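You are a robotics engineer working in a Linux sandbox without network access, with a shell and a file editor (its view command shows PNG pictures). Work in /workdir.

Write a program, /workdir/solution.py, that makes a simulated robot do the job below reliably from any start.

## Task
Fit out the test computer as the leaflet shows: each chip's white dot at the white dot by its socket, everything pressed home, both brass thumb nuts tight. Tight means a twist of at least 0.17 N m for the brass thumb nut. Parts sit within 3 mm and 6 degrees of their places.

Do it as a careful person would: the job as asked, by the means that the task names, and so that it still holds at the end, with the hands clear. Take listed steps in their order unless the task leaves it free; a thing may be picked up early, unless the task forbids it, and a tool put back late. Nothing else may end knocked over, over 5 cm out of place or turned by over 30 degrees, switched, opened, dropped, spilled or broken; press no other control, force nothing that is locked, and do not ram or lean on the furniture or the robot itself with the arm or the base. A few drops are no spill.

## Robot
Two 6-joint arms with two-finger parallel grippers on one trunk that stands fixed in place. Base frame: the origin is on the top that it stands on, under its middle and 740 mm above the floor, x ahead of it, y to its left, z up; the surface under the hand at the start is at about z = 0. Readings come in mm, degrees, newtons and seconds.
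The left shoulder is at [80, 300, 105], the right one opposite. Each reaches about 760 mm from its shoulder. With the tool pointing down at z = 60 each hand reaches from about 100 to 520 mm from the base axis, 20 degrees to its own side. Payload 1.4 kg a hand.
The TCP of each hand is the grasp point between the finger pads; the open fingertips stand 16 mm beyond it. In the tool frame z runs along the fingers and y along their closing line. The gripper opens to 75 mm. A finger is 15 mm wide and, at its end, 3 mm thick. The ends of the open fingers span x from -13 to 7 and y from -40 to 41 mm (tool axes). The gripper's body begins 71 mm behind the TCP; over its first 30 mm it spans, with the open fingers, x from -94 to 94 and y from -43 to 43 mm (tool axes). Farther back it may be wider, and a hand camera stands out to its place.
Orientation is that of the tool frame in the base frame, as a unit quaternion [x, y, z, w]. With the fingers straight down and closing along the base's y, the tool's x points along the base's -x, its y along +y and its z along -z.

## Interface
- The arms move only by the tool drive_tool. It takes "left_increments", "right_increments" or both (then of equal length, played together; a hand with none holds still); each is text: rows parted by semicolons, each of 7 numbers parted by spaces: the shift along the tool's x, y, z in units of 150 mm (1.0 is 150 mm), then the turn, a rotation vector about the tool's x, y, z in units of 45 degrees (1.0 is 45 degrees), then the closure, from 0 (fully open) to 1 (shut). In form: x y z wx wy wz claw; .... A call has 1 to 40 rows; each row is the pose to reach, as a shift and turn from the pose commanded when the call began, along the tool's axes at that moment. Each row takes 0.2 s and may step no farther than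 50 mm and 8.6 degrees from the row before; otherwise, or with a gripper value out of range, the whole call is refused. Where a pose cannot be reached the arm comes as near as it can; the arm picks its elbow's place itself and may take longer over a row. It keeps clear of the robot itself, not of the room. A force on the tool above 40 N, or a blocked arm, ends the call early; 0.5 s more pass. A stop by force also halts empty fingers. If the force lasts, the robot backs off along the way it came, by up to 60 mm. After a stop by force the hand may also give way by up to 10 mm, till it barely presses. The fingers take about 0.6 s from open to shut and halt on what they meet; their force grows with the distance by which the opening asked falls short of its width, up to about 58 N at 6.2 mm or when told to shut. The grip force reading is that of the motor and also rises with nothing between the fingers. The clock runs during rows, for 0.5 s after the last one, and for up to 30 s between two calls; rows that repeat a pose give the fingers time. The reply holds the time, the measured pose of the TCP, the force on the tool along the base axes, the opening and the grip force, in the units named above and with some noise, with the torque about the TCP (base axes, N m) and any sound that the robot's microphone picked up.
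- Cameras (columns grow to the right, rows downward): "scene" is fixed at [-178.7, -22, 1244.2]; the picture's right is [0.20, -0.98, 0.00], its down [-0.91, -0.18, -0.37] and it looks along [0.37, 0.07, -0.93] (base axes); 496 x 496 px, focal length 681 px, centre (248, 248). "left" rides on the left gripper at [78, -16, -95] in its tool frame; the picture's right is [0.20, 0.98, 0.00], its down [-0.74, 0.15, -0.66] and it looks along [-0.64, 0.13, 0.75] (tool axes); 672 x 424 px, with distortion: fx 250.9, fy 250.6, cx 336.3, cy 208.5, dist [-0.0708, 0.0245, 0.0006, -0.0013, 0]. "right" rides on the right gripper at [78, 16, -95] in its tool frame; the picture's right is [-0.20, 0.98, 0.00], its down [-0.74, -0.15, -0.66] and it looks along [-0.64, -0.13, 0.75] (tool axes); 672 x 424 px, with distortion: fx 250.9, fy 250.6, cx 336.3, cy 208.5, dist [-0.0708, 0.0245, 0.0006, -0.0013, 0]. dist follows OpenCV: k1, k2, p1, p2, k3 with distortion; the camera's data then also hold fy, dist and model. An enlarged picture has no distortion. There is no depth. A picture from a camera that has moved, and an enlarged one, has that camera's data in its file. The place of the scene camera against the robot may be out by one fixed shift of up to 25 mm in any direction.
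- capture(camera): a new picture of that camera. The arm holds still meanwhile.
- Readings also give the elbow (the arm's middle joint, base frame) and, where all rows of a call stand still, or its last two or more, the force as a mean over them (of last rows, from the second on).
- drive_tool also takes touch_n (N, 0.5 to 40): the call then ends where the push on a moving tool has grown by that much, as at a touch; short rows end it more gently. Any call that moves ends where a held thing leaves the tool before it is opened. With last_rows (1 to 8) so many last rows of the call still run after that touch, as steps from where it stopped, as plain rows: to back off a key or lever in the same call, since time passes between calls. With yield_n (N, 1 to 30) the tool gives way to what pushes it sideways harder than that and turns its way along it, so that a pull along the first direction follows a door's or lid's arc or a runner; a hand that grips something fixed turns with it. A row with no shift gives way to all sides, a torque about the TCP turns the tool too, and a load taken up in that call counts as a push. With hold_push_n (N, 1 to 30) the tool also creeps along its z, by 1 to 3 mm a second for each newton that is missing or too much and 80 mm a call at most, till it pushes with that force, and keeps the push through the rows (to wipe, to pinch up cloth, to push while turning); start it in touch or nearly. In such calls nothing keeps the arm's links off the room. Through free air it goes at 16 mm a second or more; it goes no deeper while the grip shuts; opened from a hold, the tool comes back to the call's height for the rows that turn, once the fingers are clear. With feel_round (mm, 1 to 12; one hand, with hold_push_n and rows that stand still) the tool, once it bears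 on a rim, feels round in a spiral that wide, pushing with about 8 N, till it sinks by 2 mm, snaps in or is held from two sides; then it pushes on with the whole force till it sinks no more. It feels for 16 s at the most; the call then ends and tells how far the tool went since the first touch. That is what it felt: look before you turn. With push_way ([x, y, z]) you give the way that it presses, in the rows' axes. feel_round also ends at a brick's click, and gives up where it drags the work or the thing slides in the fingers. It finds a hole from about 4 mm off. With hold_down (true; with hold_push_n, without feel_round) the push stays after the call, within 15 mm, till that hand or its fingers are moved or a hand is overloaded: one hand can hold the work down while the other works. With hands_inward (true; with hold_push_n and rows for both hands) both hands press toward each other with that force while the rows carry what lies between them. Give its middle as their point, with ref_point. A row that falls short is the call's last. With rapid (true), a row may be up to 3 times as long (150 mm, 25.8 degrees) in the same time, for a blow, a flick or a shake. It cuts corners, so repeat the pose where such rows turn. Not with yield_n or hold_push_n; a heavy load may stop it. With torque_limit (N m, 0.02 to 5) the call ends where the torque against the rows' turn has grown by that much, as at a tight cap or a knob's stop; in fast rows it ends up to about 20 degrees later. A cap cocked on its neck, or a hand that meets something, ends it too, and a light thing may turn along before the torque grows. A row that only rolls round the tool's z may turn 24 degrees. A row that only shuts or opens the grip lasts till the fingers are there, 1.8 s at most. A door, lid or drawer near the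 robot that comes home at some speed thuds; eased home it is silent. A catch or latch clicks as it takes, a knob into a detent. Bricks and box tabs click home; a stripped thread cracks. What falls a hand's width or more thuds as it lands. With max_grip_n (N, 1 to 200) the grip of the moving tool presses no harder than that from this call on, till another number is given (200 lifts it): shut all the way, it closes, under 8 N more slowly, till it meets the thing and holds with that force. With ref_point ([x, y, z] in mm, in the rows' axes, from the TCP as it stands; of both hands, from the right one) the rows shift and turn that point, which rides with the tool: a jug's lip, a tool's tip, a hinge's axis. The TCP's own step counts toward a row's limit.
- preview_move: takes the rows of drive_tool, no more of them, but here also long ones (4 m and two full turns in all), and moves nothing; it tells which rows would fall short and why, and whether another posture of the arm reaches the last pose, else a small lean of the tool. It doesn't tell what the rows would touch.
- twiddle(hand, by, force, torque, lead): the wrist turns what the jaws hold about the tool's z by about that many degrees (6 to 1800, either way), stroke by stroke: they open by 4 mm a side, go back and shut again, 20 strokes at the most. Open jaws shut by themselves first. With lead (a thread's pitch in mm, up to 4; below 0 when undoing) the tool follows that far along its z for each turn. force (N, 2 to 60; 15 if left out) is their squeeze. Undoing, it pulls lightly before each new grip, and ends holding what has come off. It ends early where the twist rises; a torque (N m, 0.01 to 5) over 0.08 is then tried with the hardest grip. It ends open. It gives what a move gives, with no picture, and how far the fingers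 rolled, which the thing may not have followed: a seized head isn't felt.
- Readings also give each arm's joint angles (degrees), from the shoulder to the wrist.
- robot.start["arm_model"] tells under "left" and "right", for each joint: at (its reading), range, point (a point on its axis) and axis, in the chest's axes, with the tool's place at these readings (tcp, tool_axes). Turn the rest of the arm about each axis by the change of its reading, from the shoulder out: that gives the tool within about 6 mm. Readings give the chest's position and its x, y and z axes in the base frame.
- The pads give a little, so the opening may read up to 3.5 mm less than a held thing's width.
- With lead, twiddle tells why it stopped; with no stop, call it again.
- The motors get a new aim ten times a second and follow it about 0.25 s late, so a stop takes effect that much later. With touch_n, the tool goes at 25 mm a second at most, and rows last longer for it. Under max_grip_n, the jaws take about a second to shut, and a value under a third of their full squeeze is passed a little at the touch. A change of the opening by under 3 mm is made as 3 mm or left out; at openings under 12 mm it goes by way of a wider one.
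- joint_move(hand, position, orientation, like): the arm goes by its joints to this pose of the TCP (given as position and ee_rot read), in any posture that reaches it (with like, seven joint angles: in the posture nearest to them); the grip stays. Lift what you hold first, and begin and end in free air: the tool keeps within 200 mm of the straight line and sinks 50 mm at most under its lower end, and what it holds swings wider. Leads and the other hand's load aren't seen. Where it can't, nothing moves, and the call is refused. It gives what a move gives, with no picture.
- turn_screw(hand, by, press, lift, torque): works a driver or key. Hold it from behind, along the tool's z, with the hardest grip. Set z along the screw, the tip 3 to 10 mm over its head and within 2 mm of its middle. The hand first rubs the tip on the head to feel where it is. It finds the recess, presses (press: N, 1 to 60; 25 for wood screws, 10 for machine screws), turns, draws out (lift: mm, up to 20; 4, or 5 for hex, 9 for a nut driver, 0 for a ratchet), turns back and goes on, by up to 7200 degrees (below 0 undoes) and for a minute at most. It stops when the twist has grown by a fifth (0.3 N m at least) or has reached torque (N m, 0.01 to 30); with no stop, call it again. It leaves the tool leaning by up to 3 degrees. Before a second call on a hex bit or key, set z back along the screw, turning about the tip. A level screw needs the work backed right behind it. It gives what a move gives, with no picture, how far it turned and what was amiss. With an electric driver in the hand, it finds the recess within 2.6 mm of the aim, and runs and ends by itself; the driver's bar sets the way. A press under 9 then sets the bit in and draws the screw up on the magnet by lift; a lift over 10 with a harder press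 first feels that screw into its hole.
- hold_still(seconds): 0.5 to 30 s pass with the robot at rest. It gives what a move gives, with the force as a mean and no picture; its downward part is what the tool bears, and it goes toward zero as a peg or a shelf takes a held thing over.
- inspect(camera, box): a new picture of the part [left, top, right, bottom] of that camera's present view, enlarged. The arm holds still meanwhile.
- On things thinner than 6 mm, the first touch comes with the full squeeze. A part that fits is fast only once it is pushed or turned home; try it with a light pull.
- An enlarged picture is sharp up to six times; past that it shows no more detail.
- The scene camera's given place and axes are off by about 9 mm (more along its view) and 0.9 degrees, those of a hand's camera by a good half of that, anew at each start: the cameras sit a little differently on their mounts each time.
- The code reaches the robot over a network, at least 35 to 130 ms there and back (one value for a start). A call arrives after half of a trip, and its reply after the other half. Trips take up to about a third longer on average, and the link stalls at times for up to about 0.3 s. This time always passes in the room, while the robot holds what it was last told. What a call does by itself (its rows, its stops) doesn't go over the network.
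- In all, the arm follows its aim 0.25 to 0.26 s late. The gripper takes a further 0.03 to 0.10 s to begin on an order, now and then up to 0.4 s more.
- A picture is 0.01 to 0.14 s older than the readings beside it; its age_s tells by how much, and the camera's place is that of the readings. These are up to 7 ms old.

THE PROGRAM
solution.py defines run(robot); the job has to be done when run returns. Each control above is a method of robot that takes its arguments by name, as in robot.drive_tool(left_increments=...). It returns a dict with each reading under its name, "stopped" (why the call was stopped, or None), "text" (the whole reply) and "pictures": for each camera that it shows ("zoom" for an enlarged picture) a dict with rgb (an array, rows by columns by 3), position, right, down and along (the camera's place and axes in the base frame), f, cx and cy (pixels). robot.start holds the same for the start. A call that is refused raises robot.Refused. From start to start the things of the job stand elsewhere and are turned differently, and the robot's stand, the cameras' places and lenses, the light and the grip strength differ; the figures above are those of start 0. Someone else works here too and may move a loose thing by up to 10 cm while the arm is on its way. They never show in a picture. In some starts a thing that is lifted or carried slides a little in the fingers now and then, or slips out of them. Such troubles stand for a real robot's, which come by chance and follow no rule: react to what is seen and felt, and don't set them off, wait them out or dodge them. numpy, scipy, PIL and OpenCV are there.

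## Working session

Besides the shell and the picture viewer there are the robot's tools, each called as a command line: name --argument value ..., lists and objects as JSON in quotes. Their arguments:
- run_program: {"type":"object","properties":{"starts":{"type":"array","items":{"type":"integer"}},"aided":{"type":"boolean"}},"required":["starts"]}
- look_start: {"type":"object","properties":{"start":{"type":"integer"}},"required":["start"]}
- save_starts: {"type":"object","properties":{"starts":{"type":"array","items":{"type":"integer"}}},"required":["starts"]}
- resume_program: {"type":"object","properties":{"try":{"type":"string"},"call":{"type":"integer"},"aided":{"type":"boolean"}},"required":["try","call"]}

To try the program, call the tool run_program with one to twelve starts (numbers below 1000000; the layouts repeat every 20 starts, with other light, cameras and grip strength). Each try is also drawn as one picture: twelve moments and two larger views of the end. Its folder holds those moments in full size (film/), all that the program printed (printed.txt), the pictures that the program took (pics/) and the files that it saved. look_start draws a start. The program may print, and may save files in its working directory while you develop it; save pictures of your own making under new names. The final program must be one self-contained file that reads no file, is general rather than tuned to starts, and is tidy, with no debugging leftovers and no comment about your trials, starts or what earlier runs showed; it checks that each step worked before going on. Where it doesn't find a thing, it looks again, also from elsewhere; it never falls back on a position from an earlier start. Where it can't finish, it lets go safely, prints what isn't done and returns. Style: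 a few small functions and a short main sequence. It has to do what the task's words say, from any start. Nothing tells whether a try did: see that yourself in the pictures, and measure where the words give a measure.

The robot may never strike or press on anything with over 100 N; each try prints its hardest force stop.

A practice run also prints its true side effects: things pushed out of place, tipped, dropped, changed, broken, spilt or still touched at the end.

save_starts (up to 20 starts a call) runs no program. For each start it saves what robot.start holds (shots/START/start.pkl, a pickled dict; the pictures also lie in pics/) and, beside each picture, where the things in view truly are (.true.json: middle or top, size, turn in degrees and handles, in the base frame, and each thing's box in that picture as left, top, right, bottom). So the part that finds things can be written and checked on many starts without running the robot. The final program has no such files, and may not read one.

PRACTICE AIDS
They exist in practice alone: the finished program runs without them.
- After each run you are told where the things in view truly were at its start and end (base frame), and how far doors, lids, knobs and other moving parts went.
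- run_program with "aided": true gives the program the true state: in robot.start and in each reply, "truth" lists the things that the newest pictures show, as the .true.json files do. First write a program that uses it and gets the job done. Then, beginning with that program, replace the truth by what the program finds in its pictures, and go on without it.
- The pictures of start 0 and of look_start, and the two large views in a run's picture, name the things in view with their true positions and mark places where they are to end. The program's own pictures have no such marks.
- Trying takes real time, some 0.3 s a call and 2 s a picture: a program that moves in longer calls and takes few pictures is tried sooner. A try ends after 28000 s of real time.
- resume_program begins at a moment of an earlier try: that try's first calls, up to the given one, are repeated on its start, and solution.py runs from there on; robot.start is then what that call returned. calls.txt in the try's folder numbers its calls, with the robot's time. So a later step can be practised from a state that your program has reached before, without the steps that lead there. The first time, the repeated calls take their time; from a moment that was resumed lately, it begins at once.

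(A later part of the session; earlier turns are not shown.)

```bash
cd /workdir && cat src/h_handle.py
```

```text
# ---------------------------------------------------------------- picking and carrying

@functools.cache
def grips(kind, by_ends):
    """Tool poses, in the part's frame, that take it from above by its sides or by its ends; and a cost for each."""
    tools, costs = [], []
    spots = [kind.middle] if by_ends else [(offset, kind.middle[1]) for offset in kind.offsets]
    tilts, bites = (0, -10, 10, 15, -20, 20, 24, 27, -30, 30, -38, -46), (kind.bite, (kind.bite + kind.height) / 2)
    for turn, tilt, (x, y), bite in itertools.product((0, 180), tilts, spots, bites):
        tool = flat(0, 0, 0, turn + 90 * by_ends) @ pose(turn=(0, 180 + tilt, 0))
        pad, tips = carry(tool, (1 - 6 * np.clip(tilt / 25, -1, 1), 0, 16)), carry(tool, [(7, 0, 16), (-5, 0, 16)])
        tools.append(flat(x - pad[0], y - pad[1], bite - tips[:, 2].min()) @ tool)
        costs.append(abs(tilt) / 10 + abs(x) / 8 + 6 * (bite > kind.bite))
    return np.array(tools), np.array(costs)


def lean(in_fuse):
    """The angle from a fuse's axis to the tool's, about their closing line."""
    return np.degrees(np.arctan2(in_fuse[..., 0, 2], -in_fuse[..., 2, 2]))


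def upright(in_fuse, tilt):
    """The tool's pose in a fuse's frame once the fuse has been swung till that angle is this tilt."""
    return FUSE_HEAD @ pose(turn=(0, lean(in_fuse) - tilt, 0)) @ inv(FUSE_HEAD) @ in_fuse


def hurdle(arm, tools, relief, opening):
    """For each row of tool poses: a cost for nearing things or the arm's limits; infinite where one of them can't be taken,
    or the first one can't be come at from above."""
    joints = arm.inverse(tools)
    slack = arm.slack(joints).min(1)
    cost = np.where(slack > 2, 8 / np.maximum(slack, 2) + np.maximum(60 - joints[:, 0, 2], 0) / 10, np.inf)
    for column in joints.transpose(1, 0, 2):
        rows = np.flatnonzero(np.isfinite(cost))
        if len(rows):
            depth = intrusion(arm, column[rows], relief, opening)
            cost[rows] += np.where(depth > 3, np.inf, 2 * depth) + np.maximum(6 - elbow_room(arm, column[rows], opening) / 3, 0) ** 2
    rows = np.flatnonzero(np.isfinite(cost))
    if len(rows):
        cost[rows[intrusion(arm, above(arm, joints[rows, 0], 65), relief, opening, wide=True) > 2]] = np.inf
    return cost


@dataclass
class Move:
    """A part's pose, as turned to suit the grip, and the pose to which that arm can carry it; the tool's pose on each."""
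    cost: float
    arm: Arm
    part: Part
    width: float
    start: np.ndarray
    grip: np.ndarray
    goal: np.ndarray
    hold: np.ndarray
    direct: bool = False


def descent(arm, tools):
    return np.stack([lifted(arm, tools, height) for height in (0, 12, 24)], -3)


def takings(arm, relief, part, skew):
    """Tool poses that take a part with the pads at this skew to its sides, its width between them, and the cost of each
    with the part either way round. The pads turn it till its sides or its ends lie against them."""
    by_ends, middle = skew > 45, flat(*part.kind.middle)
    takes = middle @ flat(0, 0, 0, skew - 90 * by_ends) @ inv(middle) @ grips(part.kind, by_ends)[0]
    width = abs(flat(0, 0, 0, skew)[:2, 1]) @ (part.kind.length, part.kind.width)
    costs = np.array([hurdle(arm, descent(arm, part.pose @ flat(0, 0, 0, turn) @ takes), relief, width + 10) for turn in part.kind.turns])
    return takes, width, costs + (3 * by_ends + abs(skew - 90 * by_ends) / 5 if width < OPENING - 15 else np.inf)


def wipe(cell, arm, relief, in_fuse, tilt):
    """Where a held fuse can be swung to this tilt: the cost, the pose of the fuse against a post, and its way from there."""
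    angle = lean(in_fuse) - tilt
    side, reach = np.sign(angle), FUSE_HEAD[2, 3] * abs(np.sin(np.radians(angle)))
    way = np.array([flat(side * away, 0, height) for away, height in ((reach + 8, -14), (reach + 4, -24), (0, 0), (12, 8))])
    walls = np.array([cell.board.pose @ flat(*post, 60, yaw) @ flat(side * 6.9, 0) for post in POSTS for yaw in range(30, 360, 60)])
    costs = hurdle(arm, walls[:, None] @ way @ upright(in_fuse, tilt), relief, FUSE.width)
    return costs.min(), walls[costs.argmin()], way


def awkward(cell, part):
    """A cost for taking a part where that has failed before, or a fuse that lies aslant."""
    return 8 * sum(norm(miss - part.pose[:3, 3]) < 12 for miss in cell.misses) + 15 * (part.kind is LYING_FUSE and part.pose[2, 2] < 0.98)


def plan(cell, arm, relief, part, goal, kind=None, skew=0):
    """The best way for this arm to carry a part to a goal: a seat for that kind, else a place on the table."""
    (takes, width, taking), (puts, costs) = takings(arm, relief, part, skew), grips(part.kind, skew > 45)
    way = [flat(0, 0, height) for height in ((0, kind.depth + 3, kind.depth + 14) if kind else (0, 12, 24))]
    way += [flat(0, 0, kind.depth, -turn) for turn in (50, 100) if kind is NUT]
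    way += [pose(turn=(0, tilt, 0)) for tilt in (-5, 5) if kind is FUSE and not skew]
    if kind is FUSE and part.kind is LYING_FUSE:
        rows, tilts = np.transpose(list(itertools.product(np.flatnonzero(costs < 6), range(-30, 31, 10))))
        takes, taking, swings = takes[rows], taking[:, rows], abs(lean(inv(LIE) @ takes[rows]) - tilts)
        puts = np.array([upright(inv(LIE) @ take, tilt) for take, tilt in zip(takes, tilts)])
        costs = np.where(swings < 90, swings / 20 + abs(tilts) / 8, np.inf)
    goals = [goal @ flat(0, 0, 0, turn) for turn in (kind or part.kind).turns]
    putting = np.array([hurdle(arm, end @ np.array(way) @ puts[:, None], relief, width + 6) for end in goals])
    total = costs + taking.min(0) + 2 * putting.min(0) + awkward(cell, part) + 3 * cell.setbacks * cell.chance.random(len(costs))
    for row in np.argsort(total)[:np.isfinite(total).sum()] if kind is FUSE and part.kind is LYING_FUSE else ():
        if row == total.argmin():
            total[row] += wipe(cell, arm, relief, inv(LIE) @ takes[row], tilts[row])[0] / 4
    best = total.argmin()
    start = part.pose @ flat(0, 0, 0, part.kind.turns[taking[:, best].argmin()])
    return Move(total[best], arm, part, width, start, takes[best], goals[putting[:, best].argmin()], puts[best], kind is not None)


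def cheapest(moves):
    return min(moves, key=lambda move: move.cost)


def free_places(cell, *arms):
    """Places on the table with room round them, those that suit these arms best first."""
    points = carry(cell.board.pose, AREA)
    points = points[(cell.relief().intrusion(points[:, None], 3) < MARGINS[3] + 1) & (points[:, 0] > 100)]
    stretch = np.max([abs(abs(points[:, 0] + 1j * points[:, 1] - arm.foot) - 340) for arm in arms], 0)
    return points[np.argsort(stretch)]


def resting_on(tool, point):
    """The tool's pose, shifted so that its shut fingertips rest on this point."""
    tips = carry(tool, list(itertools.product((7, -5), (-2.6, 2.6), (16,))))
    return pose(point - tips[tips[:, 2] < tips[:, 2].min() + 1].mean(0)) @ tool


def drags(cell, relief, part):
    """Moves that draw a loose part into the open under the shut fingertips, in a way that does not tip it."""
    kind, body, moves = part.kind, carry(part.pose, part.kind.skin), []
    top = carry(part.pose, (*kind.middle, kind.height - 0.5))
    tilts = np.array(list(itertools.product(range(0, 360, 15), (-20, 0, 20), (-38, -20, 0, 15, 30))))
    tools = np.array([resting_on(flat(0, 0, 0, yaw) @ pose(turn=(bank, 0, 0)) @ pose(turn=(0, 180 + tilt, 0)), top) for yaw, bank, tilt in tilts])
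    starts = [hurdle(arm, descent(arm, tools), relief, 0) + abs(tilts[:, 1:]).sum(1) / 15 for arm in cell.arms]
    for bearing, length in itertools.product(range(0, 360, 20), (35, 70)):
        shift = flat(0, 0, 0, bearing)[:3, 0] * length
        rubs = relief.intrusion(body + np.linspace(0, shift, 15)[:, None] + (0, 0, 1), 0)
        if rubs.max() > rubs[0] or any(2.2 * kind.height * abs(shift @ part.pose[:3, :2]) / length > (kind.length, kind.width)):
            continue
        goal = flat(*(part.pose[:2, 3] + shift[:2]), 0, heading(part.pose[:, 0]))
        after = min(takings(arm, relief, Part(kind, goal), 0)[2].min() for arm in cell.arms) + relief.intrusion(carry(goal, kind.skin), 2) / 4
        for arm, start in zip(cell.arms, starts):
            rows = np.argsort(start)[:30]
            costs = start[rows] + hurdle(arm, np.array([pose(shift * k / 3) for k in (1, 2, 3)]) @ tools[rows, None], relief, 0) / 2
            grip = inv(part.pose) @ tools[rows[costs.argmin()]]
            moves.append(Move(3 + costs.min() + min(after, 16) / 2, arm, part, 0, part.pose, grip, pose(shift) @ part.pose, grip))
    return moves


def relays(cell, relief, part, kind, seat):
    """Moves that take a part to a place on the table from which it can get to its seat."""
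    lifts = [(takings(arm, relief, part, skew)[2].min(), skew, arm)
             for arm in cell.arms for skew in ((0,) if kind is NUT else (0, -15, 15, -28, 28, -38, 38, 90, 75, 105, 60, 120))]
    lifts.sort(key=lambda lift: lift[0])
    moves = drags(cell, relief, part) if part.holder is None and lifts[0][0] + awkward(cell, part) > 8 else []
    for cost, skew, first in lifts[:4]:
        for second in cell.arms if np.isfinite(cost) else []:
            for place in free_places(cell, first, second)[:6]:
                options = [plan(cell, first, relief, part, flat(*place, yaw), None, skew) for yaw in range(0, 360 // len(part.kind.turns), 30)]
                for there in options:
                    if np.isfinite(there.cost):
                        there.cost += plan(cell, second, relief, Part(part.kind, there.goal), seat, kind).cost
                if np.isfinite(cheapest(options).cost):
                    return moves + options
    return moves


def choose(cell, kind, seat):
    """The move that brings a part of this kind to its seat, or else nearer to it."""
    parts = [part for part in cell.parts if fitted_as(part) is kind and part.holder is not cell.board]
    reliefs = {part: cell.relief(part) for part in [part for part in parts if within(part, Thing(kind.shape, seat), 2).any()] or parts}
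    moves = [plan(cell, arm, relief, part, seat, kind, 90 * (part.kind is FUSE)) for arm in cell.arms for part, relief in reliefs.items()]
    if moves and cheapest(moves).cost > 14 and kind not in (MEMORY, *CARDS):
        moves += [move for part, relief in reliefs.items() for move in relays(cell, relief, part, kind, seat)]
    if not moves:
        raise Trouble(f"no {kind.name} is in sight")
    if cheapest(moves).cost == np.inf:
        raise Lost(parts[cell.setbacks % len(parts)])
    return cheapest(moves)


def sight(cell, arm, anchor, points, doubt=(2, 2, 2, 0.6, 0.6, 0.6), least=0.45):
    """Looks at these points and learns from the anchor, a thing that stands still, where the tool truly is."""
    if arm.held:
        arm.held.pose = arm.tool @ arm.held.in_hand
        points = [*points, *corners_of(arm.held, 4)]
    picture = arm.look(points)
    body = [anchor] + [part for part in cell.parts if part.holder is anchor is cell.board]
    found = fit(picture, body, arm.hand(picture) + cell.things(*body), doubt, flat(*np.mean(points, 0)), 8, 0.65 if anchor is cell.board else 0.85)
    if found.score < least:
        raise Lost(anchor)
    arm.drift, picture.pose = inv(found.motion) @ arm.drift, inv(found.motion) @ picture.pose
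    return picture


def support(cell, part):
    """The holder or the board that a part rests in, else the part itself."""
    return part.holder or (cell.board if within(part, cell.board, 0).all() else part)


def see_part(cell, arm, part, doubt):
    anchor = support(cell, part)
    if anchor is part:
        return sight(cell, arm, part, corners_of(part, 2.5 * doubt), (doubt, doubt, 2, 0.6, 0.6, doubt), 0.4)
    picture = sight(cell, arm, anchor, corners_of(part, 15 + 15 * doubt), (doubt, doubt, 2, 0.6, 0.6, doubt / 2))
    if anchor.shape is RACK:
        part.pose = flat(*part.pose[:3, 3], heading(part.pose[:, 0]))    # held upright, it does not bind in its slot
        return
    play = PLAY[TRAY][1:] if anchor.shape is TRAY else (doubt / 2, 0.3, 1, 1, 2)
    found = fit(picture, [part], arm.hand(picture) + cell.things(part), (doubt, *play), tries=6)
    if found.score < 0.35:
        raise Lost(part)
    part.pose = found.motion @ part.pose


def between_pads(kind, in_hand):
    """The pose in the hand once the pads have centred and squared the part."""
    axis, squared, centre = in_hand[:3, abs(in_hand[1, :2]).argmax()], np.eye(4), (*kind.middle, kind.bite)
    squared[:3, :3] = Rotation.align_vectors([(0, np.sign(axis[1]), 0)], [axis])[0].as_matrix() @ in_hand[:3, :3]
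    squared[:3, 3] = carry(in_hand, centre) * (1, 0, 1) - carry(squared, centre)
    return squared


def see_held(cell, arm, picture):
    """The pose of the held part by this picture, allowing for a slide in the fingers."""
    part = arm.held
    part.pose = arm.tool @ part.in_hand
    others, pads = arm.hand(picture) + cell.things(part), arm.tool @ flat(0, 0, 12)
    firm = fit(picture, [part], others, (0.3, 0.7, 0.3, 1, 0.3, 1), pads, 4)
    slid = firm if edge_on(part) else fit(picture, [part], others, (2, 0.7, 2.5, 1, 5, 1), pads, 10, 0.9)
    if slid.score > firm.score + 0.1:
        log("SLID", firm.score, slid.score)
        part.in_hand, firm = inv(arm.tool) @ slid.motion @ part.pose, slid
    part.pose = firm.motion @ part.pose


def edge_on(part):
    """Whether the hand's camera sees no more than the edge of the held part."""
    return part.kind in (MEMORY, *CARDS) or part.kind is FUSE and abs(part.in_hand[1, 0]) > 0.7


def show_held(cell, arm):
    """Holds the part up to the other hand's camera, face on, to see how it sits between the fingers."""
    part, viewer, mirror = arm.held, cell.other(arm), (np.sign(arm.foot.imag), 1, 1, 1, 1, 1)
    cell.travel(arm, SHOWING * mirror)
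    part.pose, fingers, pads = arm.tool @ part.in_hand, arm.fingers(arm.tool), arm.tool @ flat(0, 0, 12)
    picture = viewer.glance(WATCHING * mirror, np.r_[corners_of(part, 12), carry(arm.tool, [(-60, 0, -55), (20, 0, -55)])])
    others = [Thing(PALM_SHAPE, arm.tool)] + viewer.hand(picture) + cell.things(part)
    picture.pose = inv(fit(picture, [part] + fingers, others, (3, 3, 3, 0.7, 0.7, 0.7), pads, 10, 0.6).motion) @ picture.pose
    held = fit(picture, [part], fingers + others, (3, 0.1, 3, 0.1, 5, 0.1), pads, 10, 0.9)
    hand = fit(picture, fingers, [Thing(part.shape, held.motion @ part.pose)] + others, (2, 0.1, 2, 0.1, 1, 0.1), pads, 10, 0.9)
    log("SHOWN", held.score, hand.score, gap(inv(pads) @ part.pose, inv(hand.motion @ pads) @ held.motion @ part.pose))
    if min(held.score, hand.score) > 0.4:
        part.in_hand = inv(hand.motion @ arm.tool) @ held.motion @ part.pose


def approach(cell, move, opening):
    """Brings the hand by sight to just above its grip on the part. Tells the way up from there."""
    arm, part, grip = move.arm, move.part, move.grip
    part.pose = move.start
    cell.take_up(arm)
    arm.grip(opening)
    cell.travel(arm, above(arm, arm.inverse(part.pose @ grip), 60))
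    see_part(cell, arm, part, 5)
    arm.drift = cell.shift(support(cell, part), inv(arm.drift)) @ arm.drift
    way = descent(arm, part.pose @ grip)
    rise = (way[1] - way[0])[:3, 3] / 12
    arm.settle(way[1], tries=1)
    with contextlib.suppress(Lost):
        see_part(cell, arm, part, 1)
    arm.settle(pose(5 * rise) @ part.pose @ grip, within=0.8)
    return rise


def drag(cell, move):
    arm, shift = move.arm, (move.goal - move.start)[:3, 3]
    rise = approach(cell, move, 0)
    tools = [pose(shift * share) @ move.part.pose @ move.grip for share in np.linspace(0, 1, 15)]
    arm.slide(-6 * rise, 2)
    arm.follow(tools, 4)
    log("dragged", gap(tools[-1], arm.tool), arm.force, truth(move.part.kind.name.split()[-1]))
    back_off(arm, 40)
    look_for(cell, move.part, move.goal[:3, 3])


def stays(cell, arm, holder):
    """Whether a holder has stayed on the table as a part was lifted out of it."""
    picture, arm.held.pose = arm.look(corners_of(holder)), arm.tool @ arm.held.in_hand
    found = fit(picture, [holder], arm.hand(picture) + cell.things(holder), (2, 2, 2, 0.6, 0.6, 1), tries=4)
    return found.score > 0.5 and (found.motion @ holder.pose)[2, 3] < 8


def pick(cell, move):
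    arm, part, grip = move.arm, move.part, move.grip
    way, relief = descent(arm, move.start @ grip)[None], cell.relief(part)
    cell.misses.append(move.start[:3, 3])
    rise = approach(cell, move, move.width + next((play - 4 for play in (32, 24) if hurdle(arm, way, relief, move.width + play)[0] < 2), 10))
    arm.slide(-5 * rise, 2)
    with contextlib.suppress(Lost):
        see_part(cell, arm, part, 1)
    if norm(gap(arm.tool, part.pose @ grip)[:3]) > 6:
        raise Trouble(f"the fingers do not get round the {part.kind.name}")
    arm.grip(0, 50)
    log("gripped", gap(between_pads(part.kind, inv(arm.tool) @ part.pose), inv(grip)), arm.width)
    if not 0.15 * move.width < arm.width < move.width + 3:
        raise Lost(part)
    cell.misses.pop()
    arm.held, holder, part.holder, part.in_hand = part, part.holder, None, between_pads(part.kind, inv(arm.tool) @ part.pose)
    arm.slide(24 * rise)
    if holder and not stays(cell, arm, holder):
        arm.slide(-26 * rise, 2)
        let_go(arm)
        part.holder = holder
        raise Lost(holder)


def let_go(arm):
    part, arm.held = arm.held, None
    part.pose, part.grip, part.in_hand = arm.tool @ part.in_hand, inv(part.in_hand), None
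    arm.grip(arm.width + 12)


def put_down(cell, arm, place):
    part = arm.held
    cell.travel(arm, arm.inverse(raised(place, 14) @ inv(part.in_hand)))
    arm.settle(raised(place, 7) @ inv(part.in_hand), tries=1)
    arm.slide((0, 0, -12), 2)
    let_go(arm)
    part.pose = place
    back_off(arm, 40)
```

```bash
cd /workdir && cat src/i_seat.py; cat summ.py; cat dev.py | head -120
```

```text
# ---------------------------------------------------------------- seating

NUDGES = np.array([(0, 0), (0, 0), (1.4, 0), (-1.4, 0), (0, 0.7), (0, -0.7)])


def see_board(cell, arm, seat):
    """An enlarged picture of a seat; where the board does not show well in it, a wider one."""
    def around(span):
        return carry(seat, list(itertools.product((-span, span), (10 - span, span - 10), (0, PCB - seat[2, 3]))))

    with contextlib.suppress(Lost):
        return sight(cell, arm, cell.board, around(40))
    sight(cell, arm, cell.board, around(120), (12, 12, 3, 1, 1, 4))
    return sight(cell, arm, cell.board, around(40), least=0.3)


def stand_up(cell, arm, tilt):
    """Swings a fuse that was picked up lying till it hangs upright from the tilted fingers: held lightly, it is wiped up along a post."""
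    part = arm.held
    cost, wall, way = wipe(cell, arm, cell.relief(), inv(part.in_hand @ LIE), tilt)
    if cost == np.inf:
        raise Trouble("the fuse can't be stood up")
    cell.travel(arm, arm.inverse(wall @ way[0] @ upright(inv(part.in_hand @ LIE), tilt)))
    see_held(cell, arm, see_board(cell, arm, wall))
    side, reach, hold = np.sign(way[1, 0, 3]), abs(way[1, 0, 3]) - 4, upright(inv(part.pose @ LIE) @ arm.tool, tilt)
    arm.settle(wall @ way[1] @ hold, within=1)
    part.kind, part.in_hand = FUSE, inv(hold)
    arm.grip(0, 3)
    aways = []
    for push in range(9, 45, 3):
        arm.follow([wall @ flat(side * (reach - push), 0, min(push - 30, 2)) @ hold])
        aways.append(side * (inv(wall) @ arm.tool @ inv(hold))[0, 3])
        log("wipe", push, (inv(wall) @ arm.tool @ inv(hold))[:3, 3], arm.force, arm.reply[arm.side + "_grasp_force"], arm.width, [t for t in truth("fuse") if t[1][0] > 30])
        if sum(away < 2.5 for away in aways) > 2:
            break
    arm.grip(0, 50)
    arm.follow([wall @ flat(side * (aways[-1] - 3), 0, 2) @ hold])
    picture = see_board(cell, arm, wall)
    rest = wall @ flat(0, 0, (inv(wall) @ arm.tool @ inv(hold))[2, 3])
    found = fit(picture, [Thing(FUSE.shape, rest)], arm.hand(picture) + cell.things(part), (0.15, 1.5, 2, 1, 1, 1), rest @ FUSE_HEAD, 8)
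    part.in_hand = inv(arm.tool) @ found.motion @ rest
    log("stood", lean(inv(part.in_hand)), gap(inv(hold), part.in_hand), found.score, [t for t in truth("fuse") if t[1][0] > 30])
    arm.slide(wall[:3, :3] @ way[3, :3, 3])


def hover(cell, arm, seat):
    part = arm.held
    if edge_on(part):
        show_held(cell, arm)
    cell.travel(arm, arm.inverse(raised(seat, part.kind.depth + 14) @ inv(part.in_hand)))


def line_up(cell, arm, goal):
    """Brings the held part to this pose by sight."""
    part = arm.held
    for within in (0.7, 0.7, 0.8, 0.9, 1.1, 1.5, 2.5):
        see_held(cell, arm, see_board(cell, arm, goal))
        feet = corners_of(part)[::2]
        miss = carry(goal @ inv(part.pose), feet) - feet
        log("miss", gap(part.pose, goal), "in hand", gap(arm.tool @ part.in_hand, part.pose))
        if norm(miss * (1, 1, 0.25), axis=1).max() < within:
            return
        arm.settle(goal @ inv(part.pose) @ arm.tool, carry(inv(arm.tool), feet), 0.55, 4)
    raise Trouble(f"the {part.kind.name} can't be lined up")


def proud(part, seat):
    """How far the higher end of a part stands out of its seat."""
    ends = part.shape.bounds[0, :, :1] * (1, 0, 0)
    return carry(inv(seat) @ part.pose, ends)[:, 2].max()


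def push_in(cell, arm, seat, force):
    """Lets the held part down and pushes. Tells whether it went in: it then sinks under the push, or is seen to be down."""
    part, kind = arm.held, arm.held.kind
    arm.slide((0, 0, -proud(part, seat) - 2), 2)
    landed = arm.tool[2, 3]
    arm.press(force, part.in_hand[:3, 3])
    if kind.depth < 3:
        return True
    if landed - arm.tool[2, 3] > 1.5:
        arm.press(kind.push + 6, part.in_hand[:3, 3])
    sunk = landed - arm.tool[2, 3]
    see_held(cell, arm, see_board(cell, arm, seat))
    log("pushed", force, proud(part, seat), sunk, gap(seat, part.pose), arm.force)
    return proud(part, seat) < kind.home or sunk > 0.55 * kind.depth and proud(part, seat) < kind.depth


def insert(cell, arm, seat):
    """Puts the held part into its seat. Where it lands on the rim, it is tried a little beside, and a little harder."""
    kind = arm.held.kind
    for attempt, nudge in enumerate(NUDGES[:, ::1 if kind.length > kind.width else -1]):
        hover(cell, arm, seat)
        line_up(cell, arm, seat @ flat(*nudge, kind.depth + 4.5))
        if push_in(cell, arm, seat, kind.push + 4 * (attempt > 0)):
            return
        arm.slide((0, 0, kind.depth + 8))
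    raise Trouble(f"the {kind.name} does not go in")


def start_nut(cell, arm, seat):
    """Sets the held nut on its stud and gives it a first turn, till it stays there under a light pull."""
    nut, yaws = arm.held, np.arange(0, -91, -7.5)
    hover(cell, arm, seat)
    for nudge in (0, 0, 1.5, -1.5, 3, -3):
        line_up(cell, arm, seat @ flat(nudge, 0, NUT.depth + 4.5))
        tools = np.array([seat @ flat(nudge, 0, NUT.depth - 1, yaw) @ inv(nut.pose) @ arm.tool for yaw in yaws])
        arm.slide((0, 0, NUT.depth - 1 - proud(nut, seat)), 2)
        arm.follow(tools, 4)
        log("turned", gap(tools[-1], arm.tool), arm.force, truth("nut"))
        arm.follow(raised(tools[-1:], 11))
        see_held(cell, arm, see_board(cell, arm, seat))
        log("pushed", -4, proud(nut, seat), gap(seat, nut.pose), truth("nut"))
        if proud(nut, seat) < NUT.depth + 1:
            arm.follow(tools[-1:])
            return
        arm.follow(raised(tools[::-1], 11))
    raise Trouble("the thumb nut does not take")


def press_top(cell, arm, part, seat, force):
    """Presses on the middle of a part with the shut fingertips."""
    top = np.array([0, 0, part.kind.height + 5])
    tool = resting_on(part.grip, top)
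    arm.grip(0, 30)
    if norm(gap(arm.tool, seat @ tool)[:3]) > 45:
        cell.travel(arm, arm.inverse(raised(seat @ tool, 20)))
        see_board(cell, arm, seat)
    arm.settle(seat @ tool, tries=2)
    arm.slide((0, 0, -9), 2)
    arm.press(force, carry(inv(tool), top))
    arm.slide((0, 0, 30))


def see_seated(cell, arm, part, seat, doubt=(0.4, 0.4, 2, 1, 1, 0.4)):
    """Looks at a part that has been let go at its seat. Tells how well it shows there."""
    part.pose = seat
    picture = see_board(cell, arm, seat)
    found = fit(picture, [part], arm.hand(picture) + cell.things(part), doubt, tries=6)
    part.pose = found.motion @ seat
    log("seen at seat", found.score, proud(part, seat), gap(seat, part.pose))
    return found.score


def check_seated(cell, arm, part, seat):
    """How far a part stands out of its seat, as seen from two places; where these differ, a third one decides."""
    heights = []
    for _ in range(6):
        if see_seated(cell, arm, part, seat) > 0.4:
            heights.append(proud(part, seat))
        if len(heights) > 2 or len(heights) == 2 and np.ptp(heights) < 1:
            part.pose = raised(seat, np.clip(np.median(heights), 0, part.kind.depth))
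            return np.median(heights)
        cell.look_elsewhere(arm, carry(seat, (0, 0, part.kind.height / 2)), seat[:3, 1])
    raise Lost(part)


def press_home(cell, arm, part, seat):
    arm.slide((0, 0, 25))
    for force in (28, 32) if part.kind in (*CHIPS, SINK) else (0,):
        if force:
            press_top(cell, arm, part, seat, force)
        height = check_seated(cell, arm, part, seat)
        if height < 0.7:
            break
    if height > part.kind.home:
        raise Trouble(f"the {part.kind.name} is not home")


def tighten(arm, tools, idle):
    """Turns through these poses with the full grip, a little at a time. Tells whether the twist has risen enough."""
    arm.grip(0)
    twists = []
    for first in range(0, len(tools) - 2, 2):
        arm.follow(tools[first:first + 3], 1)
        twists.append(arm.twist - idle)
        log("tighten", first, twists[-1] > 0.24, idle, twists[-1], arm.width, arm.reply[arm.side + "_grasp_force"], gap(tools[first + 2], arm.tool), truth("nut"))
        if twists[-1] > 0.24 or sum(twist > 0.15 for twist in twists) > 2:
            return arm.width > 0.8 * NUT.width
    return False


def screw_on(cell, arm, nut, seat):
    """Runs a nut that is on its stud down with light strokes, and tightens it till the twist has risen in two grips."""
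    def tools(angles, height):
        return np.array([seat @ flat(0, 0, height, yaw) @ nut.grip for yaw in angles])

    yaws, heights, idle, tight = np.arange(-202.5, 203, 7.5), [NUT.depth - 1.5], [], 0
    free = np.isfinite(hurdle(arm, np.stack([tools(yaws, 0), tools(yaws, 8)], 1), cell.relief(nut), NUT.width + 11))
    stroke = yaws[(yaws > yaws[~free & (yaws < -90)].max(initial=-999)) & (yaws < yaws[~free & (yaws > 0)].min(initial=999))]
    log("stroke", stroke[0], stroke[-1])
    while tight < 2:
        if len(idle) > 4000 / np.ptp(stroke):
            raise Trouble("the thumb nut does not get tight")
        arm.follow(tools(stroke, heights[-1]))
        if see_seated(cell, arm, nut, raised(seat, heights[-1]), (0.3, 0.3, 1.5, 0.3, 0.3, 0.1)) < 0.25:
            raise Lost(nut)
        heights.append(max(proud(nut, seat), 0))
        arm.settle(tools(stroke[-1:], heights[-1])[0], tries=2)
        if len(idle) < 2 or 0.7 < heights[-1] < heights[-4:][0] - 0.4:
            arm.grip(0, 15)
            arm.follow(tools(stroke[::-1], heights[-1]), 1)
            log("ran", heights[-1], arm.width, arm.twist, truth("nut"))
        else:
            tight += tighten(arm, tools(stroke[::-1], heights[-1]), np.median(idle))
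        idle.append(arm.twist)
        arm.grip(NUT.width + 11)
    arm.slide((0, 0, 25))
import sys,glob,re
def num(l): return re.sub(r'(\d\.\d\d)\d+',r'\1',re.sub(r'\s+',' ',l)).replace('[ ','[')
for pat in sys.argv[1:]:
  for run in sorted(glob.glob('/workdir/runs/'+pat)):
    print('==',run.split('/')[-1]); cur=''
    for l in open(run+'/log.txt'):
        w=l.split()
        if len(w)<3: continue
        if w[2]=='STEP':
            if cur: print(cur)
            cur=f'{w[0]} #{w[3]} {w[4][:5]}'
        elif not cur: continue
        elif w[2]=='MOVE': cur+=' %s%s t%.0f'%('L' if ' left ' in l else 'R','' if 'True' in l else '(DRAG)' if 'DRAG' in l else '(relay)',float(l.split('tilt')[1].split()[0]))
        elif w[2]=='miss': cur+='.'
        elif w[2]=='pushed': cur+=' p%s=%.1f'%(w[3],float(w[4]))+('' if w[5][0]=='[' else '/%.1f'%float(w[5]))
        elif w[2]=='seen': cur+=' s%.1f(%.2f)'%(float(w[6]),float(w[5]))
        elif w[2]=='SLID': cur+=' SLID'
        elif w[2]=='SHOWN': v=re.findall(r'-?\d+\.?\d*',l.split('[')[1]); cur+=' H(%.1f,%.1f,%.1f)'%tuple(float(v[i]) for i in (0,2,4))+('?' if min(float(w[3]),float(w[4]))<.5 else '')
        elif w[2]=='stood': cur+=' stood%.0f'%float(w[3])
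        elif w[2]=='stroke': cur+=' stroke%s..%s'%(w[3],w[4])
        elif w[2]=='tighten': cur+=' T%.2f'%float(w[6])
        elif w[2]=='TROUBLE': cur+=' !!@%s %s'%(w[0],' '.join(w[3:]))
        elif w[2]=='REPLY': cur+=' <%s@%s>'%(l.split('|')[1].strip()[:30],w[0])
        elif w[2]=='NO': cur+=' NOROUTE@'+w[0]
        elif w[2]=='LOOKOUT': cur+=' look'
    print(cur)
"""development harness: wraps the robot, logs every fit"""
import core, io, traceback
from core import *
G=core.__dict__
def shape_names():
    return _shape_names()
@functools.cache
def _shape_names():
    N={}
    for k,v in G.items():
        if isinstance(v,(Shape,G.get('Kind',Shape))): N[id(v)]=(k,)
        if hasattr(v,'shape') and isinstance(v.shape,Shape): N[id(v.shape)]=(k,'shape')
        if k in('FINGERS','CARDS','COVER'):
            for kk,vv in (enumerate(v.values()) if k=='COVER' else v.items() if isinstance(v,dict) else enumerate(v)):
                N[id(vv)]=(k,'[]',kk)
                if hasattr(vv,'shape'): N[id(vv.shape)]=(k,'[]s',kk)
    return N
class Pk(pickle.Pickler):
    def __init__(s,f): super().__init__(f); s.N=shape_names()
    def persistent_id(s,o):
        if isinstance(o,Robot): return ('robot',)
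        if type(o).__name__=='Picture' and not getattr(o,'_raw',0): return ('pic',getattr(o,'call',0),getattr(o,'cam','left'),o.pose,o.given,getattr(o,'tint',1.0))
        return s.N.get(id(o))
class Un(pickle.Unpickler):
    def __init__(s,f,run,robot=None): super().__init__(f); s.run=run; s.robot=robot; s.cache={}
    def persistent_load(s,p):
        if p[0]=='robot': return s.robot
        if p[0]=='pic': return LazyPic(s.run,*p[1:]) if s.robot is None else LazyPic(s.run,*p[1:]).get()
        v=G[p[0]]
        if p[0]=='COVER': v=list(v.values())
        return v if len(p)==1 else v.shape if p[1]=='shape' else v[p[2]] if p[1]=='[]' else v[p[2]].shape
@functools.cache
def pic_index(run): return [(f[:-5]+'.png',json.load(open(f))) for f in sorted(glob.glob(f'{run}/pics/*_*.json')) if 'true' not in f]
def pic_file(run,cam,given,call):
    if not call:
        f=f'{run}/pics/000_{cam}.png'
        return f if os.path.exists(f) else sorted(glob.glob(f"/workdir/runs/*_start{run.split('_start')[1]}/pics/000_{cam}.png"))[0]
    L=[(f,d) for f,d in pic_index(run) if f.endswith(cam+'.png') and abs(np.array(d['position'])-given[:3,3]).max()<.01 and abs(np.array(d['along'])-given[:3,2]).max()<2e-4]
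    if isinstance(call,tuple): L=[(f,d) for f,d in L if (d['f'],d['cx'],d['cy'],d.get('age_s'))==call[1:]]
    if not L:
        for other in sorted(glob.glob(f"/workdir/runs/*_start{run.split('_start')[1]}"))[::-1]:
            if os.path.basename(other)<os.path.basename(run): return pic_file(other,cam,given,call)
    return L[0][0]
class LazyPic:
    def __init__(s,*a): s.a=a; s.call=a[1]
    def get(s):
        run,call,cam,P,given,tint=s.a; f=pic_file(run,cam,given,call)
        d=json.load(open(f[:-4]+'.json')); d['rgb']=cv2.imread(f)[...,::-1].copy(); p=Picture(d,tint); p.pose,p.given=P,given; p.call,p.cam,p.tint=call,cam,tint; return p
def dump(o,f):
    with open(f,'wb') as h: Pk(h).dump(o)
def undump(run,f,robot=None): return Un(open(f'{run}/{f}','rb'),run,robot).load()
class Robot:
    def __init__(s,r): s.r=r; s.start=r.start; s.Refused=r.Refused; s.n=0; s.p=0; s.t=0; s.real=0; s.truth=r.start.get('truth')
    def __getattr__(s,name):
        def call(**kw):
            t=time.time(); s.n+=1; s.p+=1+(name=='inspect'); o=getattr(s.r,name)(**kw); s.real+=time.time()-t; s.t=o.get('t',s.t); s.last=o
            for c,p in o.get('pictures',{}).items(): p['call'],p['cam']=(s.n,p['f'],p['cx'],p['cy'],p.get('age_s')),c
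            if o.get('truth'): s.truth=o['truth']
            if o.get('stopped') or 'out of reach' in o.get('text','') or (name in ('twiddle',) or 'feel_round' in kw) or 'ound' in o.get('text',''):
                log('  REPLY',name,{k:v for k,v in kw.items() if 'incr' not in k},'|',o.get('stopped'),'|',' / '.join(l for l in o['text'].split('\n') if not any(l.strip().startswith(w) for w in SKIP))[:420])
            return o
        return call
SKIP=('t:','left_','right_','chest','stopped')
ROBOT=[None]; FITS=[]
def log(*a): R=ROBOT[0]; out('%4d %6.0f'%(R.n,R.t) if R else '',*a)
G['log']=log
_init=Picture.__init__
def init(s,data,tint=1.0):
    _init(s,data,tint); s.call=data.get('call',0); s.cam=data.get('cam','scene' if data['rgb'].shape[1]==496 else 'left'); s.tint=tint
Picture.__init__=init
_fit=fit
def name_of(t): return getattr(getattr(t,'kind',None),'name',None) or (shape_names().get(id(t.shape)) or ('?',))[0]
def fit(picture,things,others,doubt,frame=None,tries=1,enough=0.75):
    t=time.time(); f=_fit(picture,things,others,doubt,frame,tries,enough)
    if ROBOT[0] and not (sys._getframe(1).f_code.co_name=='find_stock' and f.score<0.5):
        cp=lambda L:[Thing(x.shape,x.pose.copy()) for x in L]
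        FITS.append(dict(pic=picture,things=cp(things),others=cp(others),doubt=doubt,frame=frame,tries=tries,enough=enough,motion=f.motion,score=f.score,count=f.count,name=name_of(things[0]),by=sys._getframe(1).f_code.co_name))
        log('   fit#%d'%(len(FITS)-1),FITS[-1]['by'],FITS[-1]['name'],'%.2f n=%d'%(f.score,f.count),gap(things[0].pose,f.motion@things[0].pose).round(1),'%.1fs'%(time.time()-t))
        FITS[-1]['pic']=light(picture)
    return f
def light(p):
    q=Picture.__new__(Picture); q.__dict__={k:v for k,v in p.__dict__.items() if k not in('log','rgb')}; return q
G['fit']=fit
CELL=[None]; _cinit=Cell.__init__
def cinit(s,*a): _cinit(s,*a); CELL[0]=s
Cell.__init__=cinit
_route=route
def route(arm,goal,relief,load=None):
    try: return _route(arm,goal,relief,load)
    except Trouble: log('NO ROUTE',arm.side,arm.joints+arm.offsets,goal); raise
G['route']=route
DRIVES=[]; _drive=Arm.drive
def drive(s,path,**kw):
    ok=_drive(s,path,**kw); DRIVES.append(dict(n=ROBOT[0].n,side=s.side,told=s.inverse(s.told),joints=s.joints,force=s.force,torque=np.array(s.reply[s.side+'_wrist_torque']),kw=kw,ok=ok,offsets=s.offsets.copy())); held_truth(s); return ok
Arm.drive=drive
LASTH=[None]
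def held_truth(a):
    p=a.held
    if not p or not ROBOT[0].truth: LASTH[0]=None; return
    P=a.forward(a.joints+a.offsets); c=carry(P@p.in_hand,(p.kind.shape.bounds[:,0].min(0)+p.kind.shape.bounds[:,1].max(0))/2)
    T=[t for t in ROBOT[0].truth if p.kind.name.split()[0].lower() in t['name'] and norm(t['centre']-c)<40 and 'holder' not in t['name'] and 'rack' not in t['name']]
    if T:
        t=min(T,key=lambda t:norm(t['centre']-c)); log('      held',(t['centre']-c).round(0),'tilt',t['tilt'],'est %.0f'%np.degrees(np.arccos((P@p.in_hand)[2,2])),'w',a.width,'F',a.force)
def truth(name):
    return [(t['centre'],t['foot_top_z'],t['yaw'],t['tilt']) for t in (ROBOT[0].truth or []) if name in t['name']]
G['truth']=truth
def checkpoint(): dump(CELL[0],'cell_%d.pkl'%ROBOT[0].n); log('CHECKPOINT')
def resume(robot,run,n):
    run='/workdir/runs/'+run; robot.n=n; cell=CELL[0]=undump(run,'cell_%d.pkl'%n,robot)
    cell.misses=[]; cell.searched=getattr(cell,'searched',set()); cell.bound_for=None; cell.setbacks=0; cell.chance=np.random.default_rng(0)
    for a in cell.arms: a.read(robot.start); a.drift=getattr(a,'drift',np.eye(4))
    return cell
def side_view(cell,arm,name):
    other=cell.arms[arm is cell.arms[0]]; part=arm.held
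    T=flat(270,-110 if arm.side=='right' else 110,135)@pose(turn=(0,170,0)); cell.travel(arm,arm.inverse(T)); part.pose=arm.tool@part.in_hand
    target=carry(part.pose,(0,0,part.kind.height/3)); J,st=viewpoints(other,target,(260,),Relief(cell.things(part)+[Thing(ROOM,cell.board.pose)])); C=other.forward(J)@other.mount
    k=np.argmax(abs((C[:,:3,3]-target)@part.pose[:3,1])/norm(C[:,:3,3]-target,axis=1)-norm(C[:,:3,3]-target,axis=1)/1000)
    home=other.inverse(other.told); other.drive(other.sweep([J[k]-other.offsets])); p=other.look(corners_of(part,20)); dump((light(p),part,arm.fingers(arm.tool)),name+'.pkl'); other.drive(other.sweep([home]))
def harness(robot,body):
    R=ROBOT[0]=Robot(robot); t=time.time(); c=time.process_time()
```

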